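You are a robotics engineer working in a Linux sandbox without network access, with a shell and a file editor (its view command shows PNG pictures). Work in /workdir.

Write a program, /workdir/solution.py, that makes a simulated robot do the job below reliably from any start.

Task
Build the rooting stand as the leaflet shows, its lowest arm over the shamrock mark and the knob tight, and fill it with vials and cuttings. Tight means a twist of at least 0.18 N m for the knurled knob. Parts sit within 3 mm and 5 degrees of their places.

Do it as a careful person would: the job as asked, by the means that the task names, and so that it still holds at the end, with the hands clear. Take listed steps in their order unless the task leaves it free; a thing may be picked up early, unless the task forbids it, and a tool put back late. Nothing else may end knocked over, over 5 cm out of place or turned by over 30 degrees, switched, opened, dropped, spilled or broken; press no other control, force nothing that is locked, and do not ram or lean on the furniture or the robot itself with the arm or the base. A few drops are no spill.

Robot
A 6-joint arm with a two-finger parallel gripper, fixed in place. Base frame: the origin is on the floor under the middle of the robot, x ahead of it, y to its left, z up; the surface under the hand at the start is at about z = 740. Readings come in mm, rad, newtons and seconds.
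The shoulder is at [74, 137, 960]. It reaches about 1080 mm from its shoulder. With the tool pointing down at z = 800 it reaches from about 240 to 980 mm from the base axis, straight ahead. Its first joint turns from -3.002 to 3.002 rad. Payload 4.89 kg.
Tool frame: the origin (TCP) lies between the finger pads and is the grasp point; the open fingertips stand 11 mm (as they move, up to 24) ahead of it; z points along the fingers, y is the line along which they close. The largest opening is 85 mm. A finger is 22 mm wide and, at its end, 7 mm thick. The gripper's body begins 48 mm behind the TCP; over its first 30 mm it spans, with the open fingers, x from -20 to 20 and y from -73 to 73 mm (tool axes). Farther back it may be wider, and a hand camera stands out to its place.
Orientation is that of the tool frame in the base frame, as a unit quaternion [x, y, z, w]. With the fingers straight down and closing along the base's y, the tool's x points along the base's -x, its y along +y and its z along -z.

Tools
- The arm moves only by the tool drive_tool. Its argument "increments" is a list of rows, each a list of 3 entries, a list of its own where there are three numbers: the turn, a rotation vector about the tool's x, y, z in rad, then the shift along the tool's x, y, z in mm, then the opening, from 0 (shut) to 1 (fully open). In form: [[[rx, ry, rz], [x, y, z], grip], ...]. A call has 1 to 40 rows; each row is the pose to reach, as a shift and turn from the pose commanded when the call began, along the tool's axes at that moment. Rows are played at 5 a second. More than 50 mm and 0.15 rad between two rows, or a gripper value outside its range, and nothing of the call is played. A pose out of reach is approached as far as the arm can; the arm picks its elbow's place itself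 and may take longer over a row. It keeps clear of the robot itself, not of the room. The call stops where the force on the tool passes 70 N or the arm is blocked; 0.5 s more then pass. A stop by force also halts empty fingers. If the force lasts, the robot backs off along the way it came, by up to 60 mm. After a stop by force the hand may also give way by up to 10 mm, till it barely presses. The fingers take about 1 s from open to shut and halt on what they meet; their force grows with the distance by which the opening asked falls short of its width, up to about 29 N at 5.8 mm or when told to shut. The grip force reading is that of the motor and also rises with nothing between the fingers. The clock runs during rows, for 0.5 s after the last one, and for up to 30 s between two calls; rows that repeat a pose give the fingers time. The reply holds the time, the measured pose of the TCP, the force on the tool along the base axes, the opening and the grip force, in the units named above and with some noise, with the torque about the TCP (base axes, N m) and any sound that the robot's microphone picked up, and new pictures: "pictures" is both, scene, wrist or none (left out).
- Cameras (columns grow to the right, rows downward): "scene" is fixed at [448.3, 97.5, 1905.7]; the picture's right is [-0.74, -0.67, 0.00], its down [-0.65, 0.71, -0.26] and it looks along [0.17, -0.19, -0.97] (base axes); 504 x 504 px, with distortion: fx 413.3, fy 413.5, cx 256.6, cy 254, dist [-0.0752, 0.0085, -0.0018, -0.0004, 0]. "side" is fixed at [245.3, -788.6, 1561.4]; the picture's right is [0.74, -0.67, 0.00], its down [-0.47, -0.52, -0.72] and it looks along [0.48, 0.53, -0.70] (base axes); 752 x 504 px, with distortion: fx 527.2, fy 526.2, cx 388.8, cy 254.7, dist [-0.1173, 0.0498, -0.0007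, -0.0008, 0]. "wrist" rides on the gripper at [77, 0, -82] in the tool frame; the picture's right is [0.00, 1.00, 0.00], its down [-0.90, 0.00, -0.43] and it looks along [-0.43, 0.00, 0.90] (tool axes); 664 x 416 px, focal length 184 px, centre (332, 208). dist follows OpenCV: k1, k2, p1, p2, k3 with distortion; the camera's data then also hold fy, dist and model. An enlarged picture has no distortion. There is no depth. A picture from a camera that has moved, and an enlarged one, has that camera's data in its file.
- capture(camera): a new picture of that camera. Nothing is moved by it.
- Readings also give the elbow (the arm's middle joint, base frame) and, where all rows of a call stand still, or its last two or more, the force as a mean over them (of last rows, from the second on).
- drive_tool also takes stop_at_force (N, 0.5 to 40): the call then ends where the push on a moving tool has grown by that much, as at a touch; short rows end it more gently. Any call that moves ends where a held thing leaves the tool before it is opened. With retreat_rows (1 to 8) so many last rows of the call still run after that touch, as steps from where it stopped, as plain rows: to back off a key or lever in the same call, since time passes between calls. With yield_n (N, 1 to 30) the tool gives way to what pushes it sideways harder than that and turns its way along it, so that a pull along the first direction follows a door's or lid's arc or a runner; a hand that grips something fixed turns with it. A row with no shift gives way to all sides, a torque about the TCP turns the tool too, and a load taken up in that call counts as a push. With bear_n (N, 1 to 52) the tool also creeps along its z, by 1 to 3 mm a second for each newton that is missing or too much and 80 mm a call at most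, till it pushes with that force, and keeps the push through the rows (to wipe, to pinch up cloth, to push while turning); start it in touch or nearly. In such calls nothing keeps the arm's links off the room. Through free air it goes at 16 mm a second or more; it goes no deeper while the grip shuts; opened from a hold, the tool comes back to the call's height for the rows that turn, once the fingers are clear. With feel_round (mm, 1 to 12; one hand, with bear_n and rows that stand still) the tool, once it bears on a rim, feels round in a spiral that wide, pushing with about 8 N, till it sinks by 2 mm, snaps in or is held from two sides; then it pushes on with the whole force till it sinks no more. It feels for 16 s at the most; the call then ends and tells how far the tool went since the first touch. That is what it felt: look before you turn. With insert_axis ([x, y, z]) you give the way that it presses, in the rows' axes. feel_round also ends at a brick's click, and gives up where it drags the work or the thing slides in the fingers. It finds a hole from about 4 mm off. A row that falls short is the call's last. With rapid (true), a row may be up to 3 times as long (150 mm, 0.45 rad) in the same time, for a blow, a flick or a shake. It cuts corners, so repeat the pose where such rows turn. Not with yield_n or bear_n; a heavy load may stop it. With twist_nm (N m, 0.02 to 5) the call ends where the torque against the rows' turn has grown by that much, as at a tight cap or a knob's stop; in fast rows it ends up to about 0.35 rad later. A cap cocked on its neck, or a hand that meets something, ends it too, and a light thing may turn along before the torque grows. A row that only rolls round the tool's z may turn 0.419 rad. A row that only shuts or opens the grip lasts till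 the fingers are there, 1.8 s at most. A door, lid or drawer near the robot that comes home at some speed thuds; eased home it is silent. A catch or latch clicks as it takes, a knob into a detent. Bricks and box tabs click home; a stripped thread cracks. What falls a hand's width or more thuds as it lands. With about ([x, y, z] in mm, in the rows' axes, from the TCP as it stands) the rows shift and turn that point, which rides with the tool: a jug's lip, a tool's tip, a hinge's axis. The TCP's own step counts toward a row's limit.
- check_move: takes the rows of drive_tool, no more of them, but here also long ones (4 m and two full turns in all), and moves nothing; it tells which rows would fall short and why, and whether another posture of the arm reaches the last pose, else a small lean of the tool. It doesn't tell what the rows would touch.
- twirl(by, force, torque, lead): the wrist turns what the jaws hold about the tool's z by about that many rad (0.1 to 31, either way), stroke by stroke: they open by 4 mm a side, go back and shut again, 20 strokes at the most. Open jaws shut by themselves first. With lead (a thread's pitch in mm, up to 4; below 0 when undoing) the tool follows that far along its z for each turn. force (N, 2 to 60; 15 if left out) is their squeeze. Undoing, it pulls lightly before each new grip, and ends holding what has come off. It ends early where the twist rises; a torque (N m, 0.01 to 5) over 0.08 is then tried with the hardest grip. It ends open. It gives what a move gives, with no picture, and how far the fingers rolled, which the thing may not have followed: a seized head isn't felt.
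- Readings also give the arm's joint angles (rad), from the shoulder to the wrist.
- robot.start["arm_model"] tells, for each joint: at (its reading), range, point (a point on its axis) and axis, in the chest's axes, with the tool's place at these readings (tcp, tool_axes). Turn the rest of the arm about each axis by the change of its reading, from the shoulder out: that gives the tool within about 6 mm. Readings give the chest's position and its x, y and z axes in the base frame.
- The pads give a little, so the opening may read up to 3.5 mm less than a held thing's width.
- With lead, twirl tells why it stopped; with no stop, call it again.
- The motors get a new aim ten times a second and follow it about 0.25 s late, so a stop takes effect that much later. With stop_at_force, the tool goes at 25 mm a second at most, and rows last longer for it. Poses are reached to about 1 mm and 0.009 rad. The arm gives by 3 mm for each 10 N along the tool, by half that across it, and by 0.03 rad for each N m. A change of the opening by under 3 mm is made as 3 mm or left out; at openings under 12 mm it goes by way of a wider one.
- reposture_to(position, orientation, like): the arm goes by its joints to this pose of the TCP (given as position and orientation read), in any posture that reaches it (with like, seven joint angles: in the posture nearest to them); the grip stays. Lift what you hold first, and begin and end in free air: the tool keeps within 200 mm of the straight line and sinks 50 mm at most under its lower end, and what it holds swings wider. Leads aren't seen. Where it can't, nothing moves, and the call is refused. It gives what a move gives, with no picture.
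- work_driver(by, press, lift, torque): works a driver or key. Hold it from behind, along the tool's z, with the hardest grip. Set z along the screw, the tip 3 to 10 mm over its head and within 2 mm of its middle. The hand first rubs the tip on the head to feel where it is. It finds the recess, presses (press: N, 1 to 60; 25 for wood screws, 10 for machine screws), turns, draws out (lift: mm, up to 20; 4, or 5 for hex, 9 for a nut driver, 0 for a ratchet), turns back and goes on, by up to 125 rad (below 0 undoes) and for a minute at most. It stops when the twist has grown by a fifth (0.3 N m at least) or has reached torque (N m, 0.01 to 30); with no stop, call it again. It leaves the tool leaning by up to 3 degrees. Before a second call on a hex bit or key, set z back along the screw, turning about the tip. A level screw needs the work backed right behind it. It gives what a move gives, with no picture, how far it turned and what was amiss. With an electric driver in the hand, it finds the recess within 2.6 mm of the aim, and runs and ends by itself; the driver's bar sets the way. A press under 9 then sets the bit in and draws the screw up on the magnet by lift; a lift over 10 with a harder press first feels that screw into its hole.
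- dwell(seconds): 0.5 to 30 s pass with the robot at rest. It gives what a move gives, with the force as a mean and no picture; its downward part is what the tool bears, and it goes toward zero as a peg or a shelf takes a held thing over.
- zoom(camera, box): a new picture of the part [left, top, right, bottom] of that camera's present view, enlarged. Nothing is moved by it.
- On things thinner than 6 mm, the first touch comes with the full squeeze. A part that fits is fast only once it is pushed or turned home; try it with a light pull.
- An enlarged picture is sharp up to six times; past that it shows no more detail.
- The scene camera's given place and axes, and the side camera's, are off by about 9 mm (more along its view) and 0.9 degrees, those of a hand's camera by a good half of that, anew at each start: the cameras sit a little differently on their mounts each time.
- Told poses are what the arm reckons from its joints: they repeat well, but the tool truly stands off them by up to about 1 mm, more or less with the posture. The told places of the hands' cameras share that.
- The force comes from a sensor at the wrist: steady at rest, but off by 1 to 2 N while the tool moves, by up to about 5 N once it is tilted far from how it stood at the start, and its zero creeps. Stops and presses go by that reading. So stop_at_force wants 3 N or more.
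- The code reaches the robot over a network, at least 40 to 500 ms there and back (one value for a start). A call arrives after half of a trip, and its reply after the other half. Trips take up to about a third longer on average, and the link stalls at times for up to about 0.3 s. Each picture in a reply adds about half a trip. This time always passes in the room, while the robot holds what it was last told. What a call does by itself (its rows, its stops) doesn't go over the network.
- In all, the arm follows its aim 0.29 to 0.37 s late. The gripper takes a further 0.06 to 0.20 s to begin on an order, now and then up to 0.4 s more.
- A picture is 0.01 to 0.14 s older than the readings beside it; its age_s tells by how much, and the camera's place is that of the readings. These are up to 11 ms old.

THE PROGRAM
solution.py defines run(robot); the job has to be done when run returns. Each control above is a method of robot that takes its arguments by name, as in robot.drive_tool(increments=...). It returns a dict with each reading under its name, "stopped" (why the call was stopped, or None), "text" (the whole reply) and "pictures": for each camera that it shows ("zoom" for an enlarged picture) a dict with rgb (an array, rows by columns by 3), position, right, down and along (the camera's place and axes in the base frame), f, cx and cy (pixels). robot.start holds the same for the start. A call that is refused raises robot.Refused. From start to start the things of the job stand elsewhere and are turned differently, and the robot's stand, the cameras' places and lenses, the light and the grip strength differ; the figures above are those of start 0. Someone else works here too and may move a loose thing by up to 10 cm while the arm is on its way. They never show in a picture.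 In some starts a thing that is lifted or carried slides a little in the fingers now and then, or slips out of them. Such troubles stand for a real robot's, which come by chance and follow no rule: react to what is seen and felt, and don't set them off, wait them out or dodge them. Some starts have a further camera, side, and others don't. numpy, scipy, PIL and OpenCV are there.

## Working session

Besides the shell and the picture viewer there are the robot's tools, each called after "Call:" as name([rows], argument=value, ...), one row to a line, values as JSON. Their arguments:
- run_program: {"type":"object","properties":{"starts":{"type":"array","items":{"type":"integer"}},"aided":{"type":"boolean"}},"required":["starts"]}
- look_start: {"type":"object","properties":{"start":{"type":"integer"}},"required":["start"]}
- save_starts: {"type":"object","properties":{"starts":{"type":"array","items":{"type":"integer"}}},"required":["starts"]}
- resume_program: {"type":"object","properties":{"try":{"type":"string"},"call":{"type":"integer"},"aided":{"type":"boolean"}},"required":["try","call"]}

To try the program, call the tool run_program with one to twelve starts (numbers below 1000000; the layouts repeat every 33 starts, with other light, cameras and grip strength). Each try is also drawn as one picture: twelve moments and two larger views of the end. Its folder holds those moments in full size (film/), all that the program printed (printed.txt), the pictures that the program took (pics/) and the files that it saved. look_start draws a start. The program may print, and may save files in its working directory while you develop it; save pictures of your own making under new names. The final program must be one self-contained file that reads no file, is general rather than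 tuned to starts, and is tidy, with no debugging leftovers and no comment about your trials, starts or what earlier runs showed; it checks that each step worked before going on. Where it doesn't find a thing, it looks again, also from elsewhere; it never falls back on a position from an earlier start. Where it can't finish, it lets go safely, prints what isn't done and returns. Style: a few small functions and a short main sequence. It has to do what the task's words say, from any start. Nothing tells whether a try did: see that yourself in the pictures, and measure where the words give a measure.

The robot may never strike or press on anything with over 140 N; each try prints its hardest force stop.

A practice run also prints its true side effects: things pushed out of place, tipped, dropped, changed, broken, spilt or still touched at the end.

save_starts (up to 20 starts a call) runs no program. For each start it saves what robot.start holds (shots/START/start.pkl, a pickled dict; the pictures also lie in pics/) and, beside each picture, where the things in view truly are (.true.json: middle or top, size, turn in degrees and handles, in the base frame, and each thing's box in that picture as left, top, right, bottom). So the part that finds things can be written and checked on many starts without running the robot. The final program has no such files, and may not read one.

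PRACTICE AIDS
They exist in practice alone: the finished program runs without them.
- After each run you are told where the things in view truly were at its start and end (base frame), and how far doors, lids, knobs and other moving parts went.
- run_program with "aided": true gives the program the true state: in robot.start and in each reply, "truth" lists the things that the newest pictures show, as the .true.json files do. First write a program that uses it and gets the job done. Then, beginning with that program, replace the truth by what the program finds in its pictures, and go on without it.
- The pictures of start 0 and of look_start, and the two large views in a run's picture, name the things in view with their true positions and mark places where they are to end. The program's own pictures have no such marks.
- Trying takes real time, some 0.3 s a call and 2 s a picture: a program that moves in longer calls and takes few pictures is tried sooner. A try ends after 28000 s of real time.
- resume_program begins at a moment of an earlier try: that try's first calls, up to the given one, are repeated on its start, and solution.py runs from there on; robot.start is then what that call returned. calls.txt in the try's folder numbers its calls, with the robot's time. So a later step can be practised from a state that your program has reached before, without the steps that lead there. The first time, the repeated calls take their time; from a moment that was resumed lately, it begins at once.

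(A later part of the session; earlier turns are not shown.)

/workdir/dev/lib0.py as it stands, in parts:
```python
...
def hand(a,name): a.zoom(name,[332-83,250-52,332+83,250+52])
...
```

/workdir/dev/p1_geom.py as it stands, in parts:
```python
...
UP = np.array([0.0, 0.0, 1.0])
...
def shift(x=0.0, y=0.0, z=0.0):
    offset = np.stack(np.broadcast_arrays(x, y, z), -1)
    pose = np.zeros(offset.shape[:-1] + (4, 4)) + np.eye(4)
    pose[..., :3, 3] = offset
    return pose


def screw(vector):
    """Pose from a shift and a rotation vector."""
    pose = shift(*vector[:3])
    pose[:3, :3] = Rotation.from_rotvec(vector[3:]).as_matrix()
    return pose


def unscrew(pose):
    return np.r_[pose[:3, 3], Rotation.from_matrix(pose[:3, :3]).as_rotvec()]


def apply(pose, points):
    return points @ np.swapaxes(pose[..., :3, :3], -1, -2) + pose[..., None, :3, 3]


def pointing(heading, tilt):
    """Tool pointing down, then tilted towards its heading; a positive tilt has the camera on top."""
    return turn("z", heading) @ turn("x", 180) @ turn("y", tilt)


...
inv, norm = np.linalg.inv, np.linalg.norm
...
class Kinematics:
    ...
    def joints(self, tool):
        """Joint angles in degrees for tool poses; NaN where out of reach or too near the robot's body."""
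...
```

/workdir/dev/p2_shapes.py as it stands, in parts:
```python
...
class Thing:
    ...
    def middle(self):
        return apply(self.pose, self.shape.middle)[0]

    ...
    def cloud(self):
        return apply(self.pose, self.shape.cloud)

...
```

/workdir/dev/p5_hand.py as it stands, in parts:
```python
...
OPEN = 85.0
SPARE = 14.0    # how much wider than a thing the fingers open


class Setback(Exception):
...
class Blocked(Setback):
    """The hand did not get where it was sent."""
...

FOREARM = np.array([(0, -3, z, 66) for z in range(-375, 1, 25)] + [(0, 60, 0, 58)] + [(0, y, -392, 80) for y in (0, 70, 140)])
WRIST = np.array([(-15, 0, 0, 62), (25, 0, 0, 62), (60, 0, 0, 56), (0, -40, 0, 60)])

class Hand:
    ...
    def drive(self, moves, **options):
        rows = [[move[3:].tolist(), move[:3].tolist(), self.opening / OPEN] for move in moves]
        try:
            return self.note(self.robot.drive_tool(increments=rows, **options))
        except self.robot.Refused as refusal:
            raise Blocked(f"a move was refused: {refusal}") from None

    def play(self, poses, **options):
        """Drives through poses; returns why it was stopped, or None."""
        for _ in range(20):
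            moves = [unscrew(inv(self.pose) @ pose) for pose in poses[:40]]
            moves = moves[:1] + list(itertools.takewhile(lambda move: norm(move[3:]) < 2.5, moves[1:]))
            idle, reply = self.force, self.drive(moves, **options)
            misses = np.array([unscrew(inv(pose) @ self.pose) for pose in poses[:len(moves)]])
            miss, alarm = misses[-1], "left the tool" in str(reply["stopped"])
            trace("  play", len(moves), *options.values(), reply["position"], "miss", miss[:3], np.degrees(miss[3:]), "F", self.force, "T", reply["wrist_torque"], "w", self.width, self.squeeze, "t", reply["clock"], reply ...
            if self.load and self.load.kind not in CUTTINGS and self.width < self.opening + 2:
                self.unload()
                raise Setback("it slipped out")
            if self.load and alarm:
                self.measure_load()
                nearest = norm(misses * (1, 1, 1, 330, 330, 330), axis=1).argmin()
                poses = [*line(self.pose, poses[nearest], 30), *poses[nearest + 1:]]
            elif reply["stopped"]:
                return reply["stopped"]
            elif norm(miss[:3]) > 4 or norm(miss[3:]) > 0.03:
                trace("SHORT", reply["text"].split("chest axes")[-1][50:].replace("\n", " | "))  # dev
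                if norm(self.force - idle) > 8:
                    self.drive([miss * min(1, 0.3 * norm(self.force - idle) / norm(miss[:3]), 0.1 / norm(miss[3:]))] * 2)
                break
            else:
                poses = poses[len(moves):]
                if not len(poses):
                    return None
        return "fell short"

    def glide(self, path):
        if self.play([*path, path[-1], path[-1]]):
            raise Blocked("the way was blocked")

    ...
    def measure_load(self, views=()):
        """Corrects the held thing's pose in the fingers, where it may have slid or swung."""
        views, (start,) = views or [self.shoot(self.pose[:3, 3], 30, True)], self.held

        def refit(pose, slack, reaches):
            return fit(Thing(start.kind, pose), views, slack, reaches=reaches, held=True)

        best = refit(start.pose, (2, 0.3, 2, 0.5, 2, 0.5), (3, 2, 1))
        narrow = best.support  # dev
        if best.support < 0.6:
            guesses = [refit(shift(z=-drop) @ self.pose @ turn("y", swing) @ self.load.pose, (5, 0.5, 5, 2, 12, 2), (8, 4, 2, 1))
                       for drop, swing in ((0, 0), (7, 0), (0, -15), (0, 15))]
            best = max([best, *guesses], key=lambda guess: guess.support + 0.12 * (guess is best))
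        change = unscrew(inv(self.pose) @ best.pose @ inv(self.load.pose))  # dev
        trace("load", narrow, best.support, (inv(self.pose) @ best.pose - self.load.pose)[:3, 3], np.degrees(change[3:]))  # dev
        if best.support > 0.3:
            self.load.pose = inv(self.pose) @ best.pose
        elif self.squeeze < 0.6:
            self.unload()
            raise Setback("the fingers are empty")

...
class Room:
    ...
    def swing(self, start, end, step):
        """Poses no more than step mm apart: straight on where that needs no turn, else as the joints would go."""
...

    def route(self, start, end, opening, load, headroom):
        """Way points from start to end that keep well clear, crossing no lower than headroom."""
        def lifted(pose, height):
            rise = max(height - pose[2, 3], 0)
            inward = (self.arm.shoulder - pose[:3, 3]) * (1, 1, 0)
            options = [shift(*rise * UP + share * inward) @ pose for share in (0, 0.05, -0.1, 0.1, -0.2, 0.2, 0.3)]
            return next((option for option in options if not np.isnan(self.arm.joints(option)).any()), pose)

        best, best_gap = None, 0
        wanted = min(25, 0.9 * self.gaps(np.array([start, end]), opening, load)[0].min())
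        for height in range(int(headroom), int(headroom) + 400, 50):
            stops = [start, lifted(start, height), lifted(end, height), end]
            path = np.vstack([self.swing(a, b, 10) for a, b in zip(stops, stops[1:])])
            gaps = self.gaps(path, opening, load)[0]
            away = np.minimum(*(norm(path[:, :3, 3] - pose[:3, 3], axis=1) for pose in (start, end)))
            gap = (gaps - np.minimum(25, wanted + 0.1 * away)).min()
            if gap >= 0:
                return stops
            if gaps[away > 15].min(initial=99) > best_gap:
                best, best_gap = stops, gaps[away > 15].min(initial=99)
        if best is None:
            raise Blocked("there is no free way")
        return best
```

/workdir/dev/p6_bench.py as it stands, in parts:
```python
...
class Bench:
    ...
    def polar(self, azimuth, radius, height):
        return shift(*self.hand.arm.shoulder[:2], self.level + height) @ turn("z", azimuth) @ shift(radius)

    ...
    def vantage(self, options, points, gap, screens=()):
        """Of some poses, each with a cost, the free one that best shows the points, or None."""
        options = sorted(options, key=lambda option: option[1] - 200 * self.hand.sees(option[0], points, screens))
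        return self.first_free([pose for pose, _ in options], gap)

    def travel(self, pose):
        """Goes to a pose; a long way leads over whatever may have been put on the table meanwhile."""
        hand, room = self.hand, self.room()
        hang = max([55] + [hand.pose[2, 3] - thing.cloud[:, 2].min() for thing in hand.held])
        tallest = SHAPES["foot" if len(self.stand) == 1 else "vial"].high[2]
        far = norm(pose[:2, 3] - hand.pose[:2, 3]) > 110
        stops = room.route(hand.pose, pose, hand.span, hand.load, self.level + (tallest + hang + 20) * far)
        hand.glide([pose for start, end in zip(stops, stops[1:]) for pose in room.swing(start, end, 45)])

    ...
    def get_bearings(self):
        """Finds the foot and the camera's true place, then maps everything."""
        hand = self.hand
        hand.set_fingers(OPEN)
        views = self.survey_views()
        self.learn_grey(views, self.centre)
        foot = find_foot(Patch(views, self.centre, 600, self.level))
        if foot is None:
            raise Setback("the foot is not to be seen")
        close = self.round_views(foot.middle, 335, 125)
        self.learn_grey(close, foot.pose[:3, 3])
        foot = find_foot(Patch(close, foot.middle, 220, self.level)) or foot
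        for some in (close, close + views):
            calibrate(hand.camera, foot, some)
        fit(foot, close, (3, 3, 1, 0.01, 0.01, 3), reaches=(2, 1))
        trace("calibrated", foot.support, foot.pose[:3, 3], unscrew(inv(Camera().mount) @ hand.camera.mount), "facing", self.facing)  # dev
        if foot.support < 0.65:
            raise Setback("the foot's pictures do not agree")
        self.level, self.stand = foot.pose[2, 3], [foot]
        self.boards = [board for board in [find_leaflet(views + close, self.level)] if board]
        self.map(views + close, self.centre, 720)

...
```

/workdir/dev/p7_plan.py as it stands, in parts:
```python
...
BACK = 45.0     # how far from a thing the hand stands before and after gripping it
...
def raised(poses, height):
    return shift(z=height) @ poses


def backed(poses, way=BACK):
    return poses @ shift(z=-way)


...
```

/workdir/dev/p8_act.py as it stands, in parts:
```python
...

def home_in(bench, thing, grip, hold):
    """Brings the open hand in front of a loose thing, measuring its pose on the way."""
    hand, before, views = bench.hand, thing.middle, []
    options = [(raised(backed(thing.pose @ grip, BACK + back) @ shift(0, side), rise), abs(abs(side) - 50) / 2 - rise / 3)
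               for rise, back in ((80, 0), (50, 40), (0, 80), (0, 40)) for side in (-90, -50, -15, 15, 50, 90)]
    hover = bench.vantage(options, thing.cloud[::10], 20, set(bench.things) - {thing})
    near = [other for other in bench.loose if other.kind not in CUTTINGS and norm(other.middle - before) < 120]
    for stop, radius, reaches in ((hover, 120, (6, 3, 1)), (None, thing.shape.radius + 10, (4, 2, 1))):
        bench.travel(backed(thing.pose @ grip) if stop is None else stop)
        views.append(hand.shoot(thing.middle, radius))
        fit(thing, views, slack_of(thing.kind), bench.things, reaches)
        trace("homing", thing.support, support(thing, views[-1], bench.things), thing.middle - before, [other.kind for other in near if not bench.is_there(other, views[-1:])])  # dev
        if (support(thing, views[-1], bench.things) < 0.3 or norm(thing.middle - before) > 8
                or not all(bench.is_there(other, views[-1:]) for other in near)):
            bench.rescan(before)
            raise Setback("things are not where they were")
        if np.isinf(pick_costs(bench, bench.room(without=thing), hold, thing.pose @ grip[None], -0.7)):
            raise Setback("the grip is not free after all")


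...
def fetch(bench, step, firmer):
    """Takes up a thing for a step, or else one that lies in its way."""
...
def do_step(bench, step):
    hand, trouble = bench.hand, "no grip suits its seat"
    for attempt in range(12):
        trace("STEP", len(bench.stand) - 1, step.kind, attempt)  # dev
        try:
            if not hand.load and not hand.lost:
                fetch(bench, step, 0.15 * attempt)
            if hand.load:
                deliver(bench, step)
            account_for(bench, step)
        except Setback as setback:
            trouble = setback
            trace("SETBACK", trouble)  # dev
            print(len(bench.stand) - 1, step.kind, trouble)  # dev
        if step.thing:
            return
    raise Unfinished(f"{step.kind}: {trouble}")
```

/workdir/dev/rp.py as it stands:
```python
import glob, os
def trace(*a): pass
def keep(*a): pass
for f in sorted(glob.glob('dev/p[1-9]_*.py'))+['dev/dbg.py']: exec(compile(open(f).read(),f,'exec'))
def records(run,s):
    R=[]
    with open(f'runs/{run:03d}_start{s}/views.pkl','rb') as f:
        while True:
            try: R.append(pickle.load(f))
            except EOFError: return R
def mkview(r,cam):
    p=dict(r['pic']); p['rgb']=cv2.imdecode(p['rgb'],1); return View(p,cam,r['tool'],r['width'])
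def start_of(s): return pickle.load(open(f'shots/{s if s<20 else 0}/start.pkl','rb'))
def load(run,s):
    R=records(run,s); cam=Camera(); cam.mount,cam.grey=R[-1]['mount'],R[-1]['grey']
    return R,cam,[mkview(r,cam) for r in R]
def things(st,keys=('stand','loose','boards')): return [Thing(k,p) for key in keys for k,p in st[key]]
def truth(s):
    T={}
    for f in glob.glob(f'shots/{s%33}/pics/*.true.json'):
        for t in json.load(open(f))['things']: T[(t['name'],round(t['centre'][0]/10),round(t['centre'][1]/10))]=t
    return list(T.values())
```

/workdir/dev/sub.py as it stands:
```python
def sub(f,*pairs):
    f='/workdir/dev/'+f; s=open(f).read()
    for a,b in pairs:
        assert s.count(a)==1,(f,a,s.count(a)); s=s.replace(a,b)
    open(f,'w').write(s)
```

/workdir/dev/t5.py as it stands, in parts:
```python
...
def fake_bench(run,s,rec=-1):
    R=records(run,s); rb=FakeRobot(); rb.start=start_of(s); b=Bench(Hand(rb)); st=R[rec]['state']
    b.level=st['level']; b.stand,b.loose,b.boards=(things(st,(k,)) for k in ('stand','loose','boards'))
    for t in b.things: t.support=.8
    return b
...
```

```bash
cd /workdir && cat > dev/t16.py <<'EOF'
import re,glob,sys
for f in sorted(sum([glob.glob(f'runs/{r}_start*/trace.txt') for r in sys.argv[1:]],[])):
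    L=open(f).read().split('\n'); out=[]
    for i,l in enumerate(L):
        m=re.search(r'choice (spider|purple) .*tilt (-?\d+) at (.*)',l)
        if m:
            j=i+1; ws=[]; hom=''; res='?'; z=''
            while j<len(L) and 'STEP' not in L[j]:
                x=L[j]
                if 'homing' in x: hom=re.search(r'\[(.*?)\]',x).group(1).split()[-1]
                w=re.search(r'play 3 \[.*? (\S+)\] .* w (2\d\.\d+) (\S+) t \S+ (\w*)',x)
                if w and res=='?': ws.append('%s/%s%s'%(w.group(2)[:-1],w.group(3)[:-1],'!' if w.group(4) else '')); z=w.group(1)
                if ' load ' in x and res=='?': res='ok'
                if 'SETBACK' in x: res+=' '+x.split('SETBACK')[1]
                j+=1
            if ws: print(f[5:16],m.group(1)[:2],m.group(2),m.group(3),'dz',hom,'z',z,' '.join(ws),res)
EOF
python3 dev/t16.py 032 027
```

```text
027_start0/ sp 72 [-14.0, 0.0, 20.0] dz 2.53 z 772.00 25.2/0.5 25.2/0.8 ok
027_start0/ pu -72 [14.0, 0.0, 20.0] dz -0.85 z 768.40 25.2/0.6 25.2/0.6 ok
027_start0/ sp -90 [15.0, 0.0, 13.0] dz -1.03 z 767.80 25.2/0.2! 25.5/0.0 ok
027_start0/ sp -63 [13.0, 0.0, 23.0] dz 0.75 z 770.40 24.9/0.5 24.9/0.7 ok
027_start0/ pu -108 [17.0, 0.0, 5.0] dz -0.3 z 770.80 24.4/2.1 24.4/1.5 ok  the way was blocked
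027_start0/ pu -72 [14.0, 0.0, 20.0] dz -0.28 z 770.80 24.9/0.1! 24.9/0.6 ok
027_start1/ sp 81 [-14.0, 0.0, 17.0] dz 2.25 z 770.90 25.2/1.2 25.2/1.1 ok
027_start1/ pu 90 [-15.0, 0.0, 13.0] dz 0.51 z 779.50 25.2/0.1! 25.2/0.5 ok
027_start1/ sp 90 [-15.0, 0.0, 13.0] dz -0.42 z 770.20 25.2/0.9! 25.2/0.4 ok
027_start1/ pu 90 [-15.0, 0.0, 13.0] dz -1.8 z 769.70 24.7/0.0! 24.7/0.2 ok
027_start13 sp -72 [14.0, 0.0, 20.0] dz 1.0 z 770.10 25.3/0.4 25.3/1.2 ok
027_start13 pu 81 [-14.0, 0.0, 17.0] dz 1.51 z 771.60 25.3/0.7 25.3/1.1 ok
027_start13 sp -63 [16.0, 0.0, 23.0] dz -0.71 z 770.40 25.6/0.9 25.6/0.3 ok
027_start13 pu 117 [-23.0, -0.0, 1.0] dz 1.71 z 776.30 25.0/0.7 25.0/0.5 ok  there is no free way
027_start14 sp -72 [14.0, 0.0, 20.0] dz -0.02 z 785.10 25.2/0.7 25.2/0.2 ok
027_start14 pu -72 [14.0, 0.0, 20.0] dz -0.4 z 770.20 24.8/0.5 24.8/0.6 ok
027_start14 sp -99 [16.0, 0.0, 9.0] dz -3.74 z 769.10 25.2/1.0 25.2/0.8 ok
027_start14 sp -63 [13.0, 0.0, 23.0] dz 0.33 z 769.30 25.6/3.0! 24.8/0.8 ok
027_start14 pu -72 [17.0, 0.0, 20.0] dz -0.62 z 772.10 25.2/1.1 25.2/0.7 ok
027_start17 sp -72 [14.0, 0.0, 20.0] dz -1.81 z 767.30 25.4/0.0! 25.4/0.7 ok
027_start17 pu -72 [14.0, 0.0, 20.0] dz 1.64 z 771.60 25.4/1.1 25.4/1.2 ok
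027_start17 sp 72 [-14.0, 0.0, 20.0] dz 2.38 z 770.90 25.4/0.1 25.7/0.4 ok
027_start17 pu -81 [14.0, 0.0, 17.0] dz -3.08 z 765.80 25.4/0.5 25.0/1.0 ok
027_start4/ sp -72 [14.0, 0.0, 20.0] dz 2.26 z 772.20 25.2/0.9 25.2/0.2 ok
027_start4/ pu -72 [14.0, 0.0, 20.0] dz 1.07 z 769.60 26.5/1.4! 24.8/0.6 24.8/0.1 ok
027_start4/ sp -63 [13.0, 0.0, 23.0] dz 1.43 z 771.20 25.2/1.0 25.2/0.8 ok
027_start4/ pu -72 [17.0, 0.0, 20.0] dz 0.69 z 784.30 25.2/0.6 25.2/0.5 ok
027_start9/ sp -72 [14.0, 0.0, 20.0] dz 3.28 z 771.80 25.6/0.1 25.6/0.4 ok
027_start9/ pu -72 [14.0, 0.0, 20.0] dz 1.2 z 770.30 24.8/0.6 24.8/0.8 ok
027_start9/ sp -72 [14.0, 0.0, 20.0] dz 1.88 z 768.90 24.8/0.5 24.8/0.2 ok
027_start9/ pu 108 [-17.0, 0.0, 5.0] dz 1.11 z 769.90 25.2/0.9 25.2/0.7 ok
027_start9/ pu -72 [14.0, 0.0, 20.0] dz -0.92 z 769.40 25.2/0.7 25.2/0.5 ok
032_start10 sp -72 [14.0, 0.0, 20.0] dz 0.92 z 771.50 25.5/0.6 25.5/0.5 ok
032_start10 pu -72 [17.0, 0.0, 20.0] dz 2.83 z 775.40 24.9/0.3 24.9/0.6 ok  the fingers are empty
032_start10 pu 72 [-14.0, 0.0, 20.0] dz -0.77 z 770.10 24.9/0.6 24.9/0.5 ok  the stand is not to be seen
032_start10 sp -54 [12.0, 0.0, 25.0] dz -0.61 z 769.50 25.2/0.9 25.2/0.6 ok
032_start10 pu 126 [-17.0, -0.0, -3.0] dz 6.68 z 772.50 25.2/1.2 25.2/0.9 ok
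032_start10 pu -81 [14.0, 0.0, 17.0] dz -0.14 z 769.90 24.9/0.8! 24.9/0.6 ok
032_start11 sp -54 [12.0, 0.0, 25.0] dz 0.81 z 770.40 25.2/0.4 25.2/0.7 ok
032_start11 pu -72 [14.0, 0.0, 20.0] dz 3.82 z 772.80 25.2/0.0! 25.2/0.8 ok
032_start11 sp -72 [14.0, 0.0, 20.0] dz -1.97 z 769.90 24.8/1.1 24.8/1.1 ok
032_start11 pu 81 [-14.0, 0.0, 17.0] dz 0.94 z 770.00 25.2/1.3 25.2/0.5 ok
032_start12 sp 117 [-17.0, -0.0, 1.0] dz -0.7 z 773.90 25.2/0.6 25.2/1.4 ok  there is no free way
032_start13 sp -72 [14.0, 0.0, 20.0] dz 0.23 z 771.20 25.3/0.7 25.3/0.4 ok
032_start13 pu 81 [-14.0, 0.0, 17.0] dz 0.95 z 771.00 25.6/0.1! 25.6/0.2 ok
032_start13 sp -63 [16.0, 0.0, 23.0] dz 0.73 z 771.00 25.0/0.4 25.0/0.8 ok  there is no free way
032_start15 sp -72 [17.0, 0.0, 20.0] dz -0.02 z 772.70 25.3/0.6 25.3/0.7 ok
032_start15 pu -72 [14.0, 0.0, 20.0] dz 1.98 z 770.60 25.3/0.3 25.3/0.2 ok
032_start15 sp 99 [-22.0, 0.0, 9.0] dz 1.2 z 775.60 25.3/0.1! 25.3/0.1 ok  the fingers are empty
032_start15 sp 99 [-22.0, 0.0, 9.0] dz 1.88 z 773.30 24.3/0.4 24.3/0.7 ok
032_start15 pu 90 [-15.0, 0.0, 13.0] dz -2.02 z 768.80 24.9/1.0 24.9/0.5 ok  there is no free way
032_start16 sp -72 [14.0, 0.0, 20.0] dz 1.22 z 771.30 24.9/0.2! 25.2/0.3 ok
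032_start16 pu -72 [14.0, 0.0, 20.0] dz 0.42 z 769.60 25.5/0.6 25.5/0.2 ok
032_start16 sp -63 [13.0, 0.0, 23.0] dz -1.03 z 804.30 24.9/1.4 24.9/1.7 ok
032_start16 pu 63 [-13.0, 0.0, 23.0] dz 0.37 z 767.50 24.9/0.9 24.9/0.6 ok
032_start2/ sp 81 [-14.0, 0.0, 17.0] dz 1.13 z 771.90 25.2/0.3 25.2/0.5 ok
032_start2/ pu 81 [-14.0, 0.0, 17.0] dz 1.08 z 772.00 27.2/0.6! 25.2/0.2 25.2/0.9 ok
032_start2/ sp 63 [-13.0, 0.0, 23.0] dz 1.99 z 771.70 25.6/0.4 25.6/0.8 ok
032_start2/ pu -72 [17.0, 0.0, 20.0] dz 1.03 z 773.40 25.2/1.5! 24.8/0.7 ok  the fingers are empty
032_start2/ pu -63 [13.0, 0.0, 23.0] dz 2.43 z 771.60 25.2/2.0! 21.6/14.1 24.4/1.5 ok
032_start3/ sp -72 [14.0, 0.0, 20.0] dz 2.56 z 772.00 25.3/0.8 25.3/1.1 ok
032_start3/ pu -72 [17.0, 0.0, 20.0] dz 5.37 z 777.40 24.9/0.1 24.9/0.2 ok  the fingers are empty
032_start3/ pu 81 [-17.0, 0.0, 17.0] dz 1.11 z 773.20 24.3/1.3 24.3/0.9 ok
032_start3/ sp 117 [-17.0, -0.0, 1.0] dz 5.13 z 775.30 26.0/4.2! 24.9/1.1 24.9/1.6 ok  there is no free way
032_start5/ sp 72 [-14.0, 0.0, 20.0] dz -0.28 z 771.40 25.3/0.0 25.3/0.1 ok
032_start5/ pu -72 [17.0, 0.0, 20.0] dz 0.14 z 771.90 24.8/1.0 24.8/1.4 ok
032_start5/ sp -72 [14.0, 0.0, 20.0] dz 0.75 z 770.80 25.3/1.0 25.3/1.1 ok
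032_start5/ pu -72 [17.0, 0.0, 20.0] dz -0.32 z 770.40 25.3/0.0! 25.3/0.5 ok  the fingers are empty
032_start5/ pu -63 [16.0, 0.0, 23.0] dz 2.16 z 769.40 24.3/0.7 24.3/0.6 ok
032_start6/ sp -72 [17.0, 0.0, 20.0] dz -1.83 z 772.20 24.8/0.7 24.8/1.1 ok
032_start6/ pu 81 [-14.0, 0.0, 17.0] dz 0.24 z 770.80 25.2/0.6 25.2/0.8 ok
032_start6/ sp 81 [-20.0, 0.0, 17.0] dz 5.08 z 775.70 25.2/0.0 25.2/0.2 ok
032_start6/ pu -90 [18.0, 0.0, 13.0] dz -1.49 z 770.50 25.2/1.7! 25.2/0.8 ok
032_start7/ sp -63 [13.0, 0.0, 23.0] dz 2.43 z 770.00 25.2/0.7 24.9/1.1 ok
032_start7/ pu -72 [14.0, 0.0, 20.0] dz 3.64 z 774.70 25.2/0.2! 25.2/0.6 ok
032_start7/ sp 81 [-14.0, 0.0, 17.0] dz 1.44 z 770.40 26.3/0.5! 24.9/0.6 24.9/0.8 ok
032_start7/ pu 81 [-14.0, 0.0, 17.0] dz 1.18 z 768.30 25.2/0.8 25.2/0.4 ok
032_start8/ sp -63 [13.0, 0.0, 23.0] dz 1.58 z 769.70 25.2/0.9 25.2/0.2 ok
032_start8/ pu -72 [14.0, 0.0, 20.0] dz -0.6 z 770.10 24.9/1.3 24.9/0.3 ok
032_start8/ sp 90 [-21.0, 0.0, 13.0] dz -0.31 z 773.20 25.5/1.2 25.2/0.9 ok  there is no free way
```

```bash
cd /workdir && grep -B6 -A8 "w 21.60" runs/032_start2/trace.txt | sed -e 's/miss.*F \[/F [/' | cut -c1-300; ls runs | sed 's/_start.*//' | uniq -c | tr '\n' ' '; grep -l "shut\|SHUT" runs/0[01]*/solution.py | head -30 | tr '\n' ' '
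```

```text
1998   play 3 [357.30 -186.90 799.70] F [-0.6, 0.5, -1.0] T [-0.07 -0.02 0.07] w 40.00 0.00 t 1452.70  
1999   play 8 5 [345.00 -183.70 771.60] F [0.0, 0.0, -0.8] T [-0.01 0.05 0.03] w 40.00 0.10 t 1455.10  
2001 PRESS  of base, trunk or arm so far: 53 N
stop
2001   play 3 [344.90 -183.70 771.60] F [0.0, 0.4, -0.6] T [-0.07 0.03 0.05] w 25.20 2.00 t 1457.20 stopped in row 3: the held thing left the tool; the commanded pose is now the measured one 
2003 PRESS  of base, trunk or arm so far: 53 N
2003   play 3 [344.80 -183.70 771.60] F [0.1, 0.2, -0.6] T [-0.04 0.04 0.04] w 21.60 14.10 t 1459.20  
2004   play 3 [344.80 -183.60 771.60] F [-0.2, 0.4, -0.8] T [-0.06 0.01 0.05] w 24.40 1.50 t 1460.60  
2006   play 10 12 [344.70 -183.40 816.20] F [0.4, 0.0, -1.0] T [-0.01 0.09 0.03] w 24.40 1.80 t 1463.30  
2007 view 187
2007 load 0.88 0.88 [-0.84, 0.36, 1.57] [-0.18, -0.73, 0.34]
2011   play 22 [409.00 -67.70 1040.90] F [-2.6, 3.2, 2.4] T [-0.48 -0.13 -0.44] w 24.40 1.60 t 1468.70  
2012 view 188
2014   play 6 [443.50 -100.80 1010.50] F [-2.1, 3.9, 2.5] T [-0.53 -0.11 -0.41] w 24.40 2.00 t 1471.00  
2014 view 189
      1 002       1 003       1 004       1 005       1 006       1 007       8 008       1 009      12 010      12 011       2 012       2 013       1 014       1 015       1 016       1 017       1 018       1 019       1 020       1 021       1 022       1 023       1 024       4 025       4 026      10 027       1 028       1 029       1 030       1 031      12 032 runs/016_start7/solution.py runs/018_start7/solution.py runs/019_start7/solution.py 
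```

```bash
cd /workdir && cp -r dev dev_032 && python3 - <<'EOF'
exec(open('dev/sub.py').read())
src=open('dev/p5_hand.py').read()
old=src[src.index("    def route(self"):]
new='''    def lifted(self, pose, height):
        """A pose raised to a height, straight up if the arm can reach that."""
        rise, inward = max(height - pose[2, 3], 0), (self.arm.shoulder - pose[:3, 3]) * (1, 1, 0)
        options = [shift(*rise * UP + share * inward) @ pose for share in (0, 0.05, -0.1, 0.1, -0.2, 0.2, 0.3)]
        return next((option for option in options if not np.isnan(self.arm.joints(option)).any()), pose)

    def route(self, start, end, opening, load, headroom):
        """Way points from start to end: up, across above headroom and down, bent at random where that is too tight."""
        ends = np.array([start, end])
        end_gaps = self.gaps(ends, opening, load)[0]

        def rated(stops):
            path = np.vstack([self.swing(a, b, 10) for a, b in zip(stops, stops[1:])])
            gaps, away = self.gaps(path, opening, load)[0], norm(path[:, None, :3, 3] - ends[:, :3, 3], axis=2)
            lack = np.minimum(0.9 * end_gaps - 1 + 0.1 * away, 25).min(1) - gaps
            return (lack.clip(0) ** 2).sum() + (headroom - stops[2:4, 2, 3]).clip(0).sum(), gaps.min(), stops

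        best = (np.inf,)
        for trial in range(300):
            if trial < 8:
                stops = np.array([start, start, *(self.lifted(pose, headroom + 50 * trial) for pose in ends), end, end])
            else:
                stops, size = best[2].copy(), CHANCE.choice((12, 30, 70))
                stops[CHANCE.integers(1, 5)] @= screw(CHANCE.normal(size=6) * np.repeat((size, size / 400), 3))
            best = min(best, rated(stops), key=lambda rating: rating[0])
            if best[0] <= trial / 2:
                break
        trace("  route", trial, best[0], best[1], end_gaps) if trial > 7 else 0  # dev
        if best[1] < min(end_gaps.min() - 1.5, 1):
            raise Blocked("there is no free way")
        return best[2]
'''
sub('p5_hand.py',(old,new),
('SPARE = 14.0    # how much wider than a thing the fingers open\n','SPARE = 14.0    # how much wider than a thing the fingers open\nCHANCE = np.random.default_rng(0)\n'),
('''FOREARM = np.array([(0, -3, z, 66) for z in range(-375, 1, 25)] + [(0, 60, 0, 58)] + [(0, y, -392, 80) for y in (0, 70, 140)])
WRIST = np.array([(-15, 0, 0, 62), (25, 0, 0, 62), (60, 0, 0, 56), (0, -40, 0, 60)])''',
'''FOREARM = np.array([(0, -3, z, 72) for z in range(-375, 0, 25)] + [(0, y, 0, 80) for y in (0, 50)]
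                   + [(0, y, -392, 84) for y in (0, 70, 140)])
WRIST = np.array([(-15, 0, 0, 66), (25, 0, 0, 66), (60, 0, 0, 58), (0, -40, 0, 68)])'''),
('''        for _ in range(20):
            moves = [unscrew(inv(self.pose) @ pose) for pose in poses[:40]]''','''        tolerance = 9
        for _ in range(20):
            moves = [unscrew(inv(self.pose) @ pose) for pose in poses[:40]]'''),
(src[src.index("            elif norm(miss[:3]) > 4 or"):src.index("    def glide")],
'''            elif norm(miss[:3]) < 4 and norm(miss[3:]) < 0.03:
                poses = poses[len(moves):]
                if not len(poses):
                    return None
            elif norm(self.force - idle) > 8:
                self.drive([miss * min(1, 0.3 * norm(self.force - idle) / norm(miss[:3]), 0.1 / norm(miss[3:]))] * 2)
                break
            elif norm(miss[:3]) < tolerance:
                poses, tolerance = poses[len(moves) - 1:], 0
            else:
                break
        trace("SHORT", reply["text"].split("chest axes")[-1][50:].replace("\\n", " | "))  # dev
        return "fell short"

'''),
('''            best = max([best, *guesses], key=lambda guess: guess.support + 0.12 * (guess is best))''',
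'''            rival = max(guesses, key=lambda guess: guess.support)
            best = rival if rival.support > max(best.support + 0.12, 0.55) else best'''),
)
sub('p6_bench.py',('''        hand.glide([pose for start, end in zip(stops, stops[1:]) for pose in room.swing(start, end, 45)])''',
'''        hand.glide([pose for start, end in zip(stops, stops[1:]) for pose in room.swing(start, end, 45)])'''))
sub('p8_act.py',('''    options = [(raised(backed(thing.pose @ grip, BACK + back) @ shift(0, side), rise), abs(abs(side) - 50) / 2 - rise / 3)
               for rise, back in ((80, 0), (50, 40), (0, 80), (0, 40)) for side in (-90, -50, -15, 15, 50, 90)]
    hover = bench.vantage(options, thing.cloud[::10], 20, set(bench.things) - {thing})
''','''    hover = second_look(bench, thing, backed(thing.pose @ grip))
'''),
('''def home_in(''','''def second_look(bench, thing, tool):
    """A pose above and behind a tool pose that shows a thing well and from another angle, or None."""
    def sight(pose):
        ray = thing.middle - (pose @ bench.hand.camera.mount)[:3, 3]
        return ray / norm(ray)

    options = []
    for (rise, back), x, y in itertools.product(((80, 0), (50, 40), (0, 80), (0, 40)), (-70, 0), (-100, -50, 0, 50, 100)):
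        pose = raised(tool @ shift(x, y, -back), rise)
        options.append((pose, -200 * min(norm(sight(pose) - sight(tool)), 0.45) - rise / 3))
    points = np.vstack([solid.corners for solid in thing.shape.solids if solid.crisp])
    return bench.vantage(options, apply(thing.pose, points[::3]), 20, set(bench.things) - {thing})


def home_in('''),
('fetch(bench, step, 0.15 * attempt)','fetch(bench, step, 0.15 * min(attempt, 2))'))
EOF
python3 -c "import numpy; print(numpy.__version__)"
cat > dev/t13.py <<'EOF'
exec(open('dev/t5.py').read())
np.set_printoptions(precision=1,suppress=True,linewidth=200)
trace=lambda *a: print(*a)
for s in (3,12,13,8,15):
    R=records(32,s); b=fake_bench(32,s); r=R[-1]; h=b.hand; h.pose=r['tool']; h.width=r['width']; h.load=Thing(*r['load']); h.opening=24.7
    room=b.room()
    for k in range(3):
        t0=time.time()
        try:
            st=room.route(h.pose,b.polar(b.facing+20*(k-1),520,320)@pointing(180,0),h.span,h.load,900)
            print(s,'%.1fs'%(time.time()-t0),st[:,:3,3].round().tolist())
        except Blocked as e: print(s,e,'%.1fs'%(time.time()-t0))
EOF
python3 dev/t13.py
```

```text
2.3.5
  route 69 0.0 22.676891863329374 [ 17.5 251. ]
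3 1.7s [[804.0, 566.0, 821.0], [847.0, 565.0, 807.0], [671.0, 389.0, 1207.0], [511.0, 258.0, 1250.0], [511.0, 258.0, 1061.0], [511.0, 258.0, 1061.0]]
  route 79 0.0 23.424254622232723 [ 17.5 251. ]
3 2.0s [[804.0, 566.0, 821.0], [824.0, 451.0, 820.0], [557.0, 329.0, 1324.0], [396.0, 397.0, 1250.0], [396.0, 397.0, 1061.0], [396.0, 397.0, 1061.0]]
  route 20 0.0 23.726722104574378 [ 17.5 251. ]
3 0.5s [[804.0, 566.0, 821.0], [835.0, 453.0, 828.0], [612.0, 360.0, 1213.0], [240.0, 488.0, 1250.0], [240.0, 488.0, 1061.0], [240.0, 488.0, 1061.0]]
  route 55 27.097103586265384 4.002088817200088 [  6.7 251. ]
12 1.2s [[908.0, -46.0, 819.0], [893.0, -56.0, 806.0], [636.0, -235.0, 1102.0], [579.0, 27.0, 1250.0], [579.0, 27.0, 1061.0], [579.0, 27.0, 1061.0]]
  route 24 0.0 6.749779906418846 [  6.7 251. ]
12 0.6s [[908.0, -46.0, 819.0], [891.0, -95.0, 821.0], [654.0, -32.0, 1250.0], [539.0, 203.0, 1250.0], [539.0, 203.0, 1061.0], [539.0, 203.0, 1061.0]]
  route 48 23.879963242426722 2.977378126755177 [  6.7 251. ]
12 1.2s [[908.0, -46.0, 819.0], [833.0, -107.0, 805.0], [609.0, -19.0, 1156.0], [441.0, 354.0, 1250.0], [441.0, 354.0, 1061.0], [441.0, 354.0, 1061.0]]
  route 21 6.294719106550474 13.421932399731741 [  5.7 275. ]
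13 1.1s [[506.0, 452.0, 816.0], [516.0, 410.0, 806.0], [497.0, 423.0, 894.0], [592.0, 173.0, 1036.0], [544.0, 190.0, 1061.0], [544.0, 190.0, 1061.0]]
  route 12 0.0 5.6970617037870905 [  5.7 275. ]
13 0.5s [[506.0, 452.0, 816.0], [506.0, 452.0, 816.0], [644.0, 450.0, 946.0], [450.0, 344.0, 1061.0], [450.0, 344.0, 1061.0], [450.0, 344.0, 1061.0]]
  route 13 0.0 13.091656685985477 [  5.7 275. ]
13 0.6s [[506.0, 452.0, 816.0], [534.0, 456.0, 822.0], [506.0, 452.0, 1250.0], [308.0, 457.0, 1250.0], [308.0, 457.0, 1061.0], [308.0, 457.0, 1061.0]]
  route 26 0.024346229745723393 -4.268013142905038 [ -4.3 275. ]
8 1.1s [[463.0, 187.0, 818.0], [414.0, 174.0, 809.0], [341.0, 134.0, 964.0], [580.0, 4.0, 1060.0], [580.0, 4.0, 1060.0], [580.0, 4.0, 1060.0]]
  route 16 4.368966262316609 -3.547203929253237 [ -4.3 275. ]
8 0.7s [[463.0, 187.0, 818.0], [474.0, 221.0, 808.0], [412.0, 206.0, 1060.0], [547.0, 182.0, 1060.0], [547.0, 182.0, 1060.0], [547.0, 182.0, 1060.0]]
  route 40 0.02551126160772983 -4.0525412161072225 [ -4.3 275. ]
8 1.4s [[463.0, 187.0, 818.0], [464.0, 241.0, 858.0], [463.0, 187.0, 1050.0], [455.0, 338.0, 1060.0], [455.0, 338.0, 1060.0], [455.0, 338.0, 1060.0]]
  route 45 0.0 17.842745176113844 [ 13.8 275. ]
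15 1.8s [[752.0, 79.0, 814.0], [789.0, 174.0, 883.0], [752.0, 79.0, 1150.0], [577.0, -58.0, 1150.0], [577.0, -58.0, 1060.0], [577.0, -58.0, 1060.0]]
  route 10 0.0 13.826526661007595 [ 13.8 275. ]
15 0.5s [[752.0, 79.0, 814.0], [752.0, 79.0, 814.0], [752.0, 72.0, 1170.0], [565.0, 122.0, 1150.0], [565.0, 122.0, 1060.0], [565.0, 122.0, 1060.0]]
  route 42 10.097630963160587 11.95696669726631 [ 13.8 275. ]
15 1.8s [[752.0, 79.0, 814.0], [785.0, 20.0, 967.0], [764.0, -26.0, 1164.0], [493.0, 288.0, 1150.0], [493.0, 288.0, 1060.0], [493.0, 288.0, 1060.0]]
```

```bash
cd /workdir && python3 - <<'EOF'
exec(open('dev/sub.py').read())
sub('p5_hand.py',('''        """Way points from start to end: up, across''','''        """A path from start to end: up, across'''),
('''        def rated(stops):
            path = np.vstack([self.swing(a, b, 10) for a, b in zip(stops, stops[1:])])
''','''        def rated(stops):
            path = self.through(stops, 10)
'''),
('''np.minimum(0.9 * end_gaps - 1 + 0.1 * away, 25).min(1) - gaps
            return (lack.clip(0) ** 2)''','''np.minimum(0.9 * end_gaps.clip(-6) - 1 + 0.1 * away, 25).min(1) - gaps
            return (lack.clip(0, 45) ** 2)'''),
('        return best[2]\n','        return self.through(best[2], 45)\n'),
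('''    def lifted(self''','''    def through(self, stops, step):
        return np.vstack([stops[:1], *(self.swing(a, b, step) for a, b in zip(stops, stops[1:]) if not np.allclose(a, b))])

    def lifted(self'''))
sub('p6_bench.py',('''        hand, room = self.hand, self.room()
        hang''','''        hand = self.hand
        hang'''),('''        stops = room.route(hand.pose, pose, hand.span, hand.load, self.level + (tallest + hang + 20) * far)
        hand.glide([pose for start, end in zip(stops, stops[1:]) for pose in room.swing(start, end, 45)])''',
'''        hand.glide(self.room().route(hand.pose, pose, hand.span, hand.load, self.level + (tallest + hang + 20) * far))'''))
EOF
cat dev/t11.py; nproc; ls runs | grep "^03[2]\|^027\|^02[56]" | tr '\n' ' '
```

```text
exec(open('dev/t5.py').read())
for a in sys.argv[1:]:
    run,s=map(int,a.split(':')); b=fake_bench(run,s,next(r["n"] for r in records(run,s) if r["state"] and r["state"]["loose"])); b.stand=b.stand[:1]; out=[]; t0=time.time()
    for step in mksteps(b.stand[0]):
        log=[]; trace=lambda *a: log.append(a)
        wanted=[t for t in b.loose if t.kind==step.kind]
        for n,hold in enumerate(holds_for(step.kind)):
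            c,t,fr,gr=choose_pick(b,wanted,hold,None if hold.askew else step)
            if t is not None: break
        if t is None:
            out.append(step.kind+':none '+str([(o.kind,round(choose_pick(b,[o],HOLDS[o.kind],None)[0],1)) for o in b.neighbours(wanted)])); step.thing=Thing(step.kind,step.target); continue
        l=log[-1]
        (c>5 or n) and out.append('%s%d hold%d %.1f/%.1f t%d skew%d r%d'%(step.kind,len(b.stand),n,c,l[8],l[10],bearing(gr[:2,1])%180-90,norm(t.middle[:2]-(60,0))))
        b.loose.remove(t); step.thing=Thing(step.kind,step.target); b.stand.append(step.thing)
    print(s,'%ds'%(time.time()-t0),' | '.join(out),flush=True)
2
025_start1 025_start3 025_start6 025_start7 026_start1 026_start13 026_start14 026_start7 027_start0 027_start1 027_start12 027_start13 027_start14 027_start17 027_start3 027_start4 027_start5 027_start9 032_start10 032_start11 032_start12 032_start13 032_start15 032_start16 032_start2 032_start3 032_start5 032_start6 032_start7 032_start8 
```

```bash
cd /workdir && (python3 dev/t11.py 32:2 32:3 32:5 32:6 32:7 32:8 32:10 32:11 32:12 > /tmp/a.txt 2>&1 &  python3 dev/t11.py 32:13 32:15 32:16 27:0 27:1 27:4 27:9 27:14 27:17 > /tmp/b.txt 2>&1; wait); cat /tmp/a.txt /tmp/b.txt
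```

```text
2 17s knob11 hold0 13.6/inf t-27 skew0 r373
3 15s spider18 hold0 13.5/inf t117 skew0 r944 | purple19 hold0 15.0/inf t-99 skew0 r708
5 11s collar1 hold0 15.3/inf t27 skew0 r788 | arm7 hold0 13.5/inf t-18 skew0 r913 | arm9 hold2 4.4/0.0 t27 skew-15 r989
6 12s 
7 11s 
8 14s 
10 15s purple19 hold0 14.2/inf t126 skew0 r1021
11 8s 
12 16s spider:none [('purple', np.float64(1.8))]
13 13s purple19 hold0 15.5/inf t117 skew0 r948
15 21s arm7 hold0 13.4/inf t-9 skew0 r867 | arm9 hold2 7.5/0.0 t27 skew-30 r987 | knob11 hold0 13.1/inf t-9 skew0 r679
16 9s 
0 13s spider18 hold0 13.1/inf t-90 skew0 r896 | purple19 hold0 13.4/inf t-108 skew0 r976
1 10s arm9 hold2 3.2/0.0 t45 skew15 r993
4 11s arm:none []
9 13s arm9 hold2 7.1/0.0 t27 skew-29 r972 | purple19 hold0 13.4/inf t108 skew0 r997
14 12s spider18 hold0 13.3/inf t-99 skew0 r977
17 11s arm9 hold2 6.8/0.0 t45 skew30 r957
```

```bash
cd /workdir && cat > dev/t17.py <<'EOF'
exec(open('dev/t5.py').read())
np.set_printoptions(precision=0,suppress=True,linewidth=200)
for run,s in ((27,4),(32,12)):
    b=fake_bench(run,s,next(r["n"] for r in records(run,s) if r["state"] and r["state"]["loose"]))
    print(s,[(t.kind,t.middle[:2].round().tolist(),int(norm(t.middle[:2]-(60,0)))) for t in b.things])
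EOF
python3 dev/t17.py; grep "choice\|put down\|SETBACK" runs/027_start4/trace.txt | cut -c1-150 | head -20; cat runs/027_start4/printed.txt
```

```text
4 [('foot', [388.0, 552.0], 642), ('tall rack', [685.0, 302.0], 694), ('low rack', [612.0, 385.0], 672), ('spacer', [206.0, 467.0], 489), ('knob', [563.0, 592.0], 776), ('vial', [773.0, 215.0], 744), ('spacer', [466.0, 664.0], 778), ('vial', [688.0, 132.0], 642), ('vial', [366.0, 357.0], 470), ('vial', [305.0, 346.0], 424), ('arm', [114.0, 834.0], 835), ('sleeve', [221.0, 766.0], 782), ('washer', [192.0, 702.0], 713), ('arm', [93.0, 591.0], 592), ('spacer', [265.0, 723.0], 751), ('arm', [227.0, 890.0], 905), ('collar', [245.0, 609.0], 636), ('arm', [344.0, 966.0], 1007), ('spider', [285.0, 274.0], 354), ('purple', [659.0, 528.0], 798), ('purple', [645.0, 364.0], 689), ('spider', [834.0, 412.0], 876), ('leaflet', [610.0, 745.0], 926)]
12 [('foot', [635.0, 230.0], 619), ('tall rack', [655.0, -115.0], 606), ('low rack', [655.0, -10.0], 595), ('vial', [513.0, 119.0], 468), ('vial', [415.0, 121.0], 375), ('vial', [766.0, 191.0], 730), ('sleeve', [681.0, 350.0], 712), ('spacer', [574.0, 536.0], 742), ('knob', [776.0, 266.0], 763), ('vial', [528.0, -221.0], 517), ('spacer', [598.0, 447.0], 699), ('arm', [576.0, 677.0], 851), ('collar', [478.0, 289.0], 508), ('washer', [727.0, 695.0], 963), ('arm', [353.0, 525.0], 601), ('arm', [725.0, 466.0], 812), ('spacer', [848.0, 488.0], 927), ('arm', [926.0, 549.0], 1025), ('purple', [566.0, -193.0], 541), ('spider', [906.0, -29.0], 846), ('purple', [728.0, 90.0], 673), ('spider', [765.0, 104.0], 712), ('leaflet', [901.0, 217.0], 868)]
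 418 choice collar [245.0, 609.0, 746.0] cost 3.04 grip 2.46 place 0.24 tilt 54 at [-10.0, 0.0, 23.0]
 476 choice sleeve [221.0, 766.0, 760.0] cost 0.78 grip 0.67 place 0.11 tilt 54 at [-11.0, 0.0, 47.0]
 514 choice arm [93.0, 591.0, 746.0] cost 0.90 grip 0.18 place 0.22 tilt 36 at [-7.0, 0.0, 27.0]
 558 choice spacer [206.0, 467.0, 748.0] cost 1.02 grip 0.88 place 0.10 tilt 45 at [-10.0, 0.0, 28.0]
 572 SETBACK things are not where they were
 573 choice spacer [265.0, 723.0, 748.0] cost 1.03 grip 0.88 place 0.10 tilt 45 at [-10.0, 0.0, 28.0]
 609 choice arm [114.0, 834.0, 746.0] cost 0.16 grip 0.00 place 0.01 tilt 45 at [9.0, -0.0, 26.0]
 640 choice spacer [466.0, 664.0, 748.0] cost 1.03 grip 0.88 place 0.07 tilt 45 at [-10.0, 0.0, 28.0]
 654 SETBACK things are not where they were
 655 choice spacer [467.0, 664.0, 748.0] cost 1.02 grip 0.88 place 0.07 tilt 45 at [-10.0, 0.0, 28.0]
 688 choice arm [227.0, 890.0, 746.0] cost 0.37 grip 0.18 place 0.01 tilt 36 at [7.0, -0.0, 27.0]
 722 choice spacer [206.0, 467.0, 748.0] cost 1.06 grip 0.88 place 0.04 tilt 45 at [-10.0, 0.0, 28.0]
 736 SETBACK things are not where they were
 736 choice spacer [205.0, 467.0, 748.0] cost 1.25 grip 1.14 place 0.05 tilt 36 at [-8.0, 0.0, 29.0]
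 873 SETBACK none is to be seen or reached
 873 choice arm [344.0, 966.0, 746.0] cost 11.23 grip 9.36 place 0.00 tilt 27 at [56.0, 4.0, 27.0]
 901 SETBACK the grip missed
 901 choice arm [346.0, 958.0, 746.0] cost 1.96 grip 0.36 place 0.00 tilt 27 at [-6.0, 0.0, 27.0]
 933 choice washer [191.0, 702.0, 744.0] cost 1.92 grip 1.68 place 0.09 tilt 45 at [-10.0, 0.0, 26.0]
 971 choice knob [562.0, 592.0, 751.0] cost 0.75 grip 0.74 place 0.00 tilt 0 at [-0.0, 0.0, 30.0]
3 spacer things are not where they were
5 spacer things are not where they were
7 spacer things are not where they were
8 arm none is to be seen or reached
8 arm the grip missed
The stand is built and filled.
```

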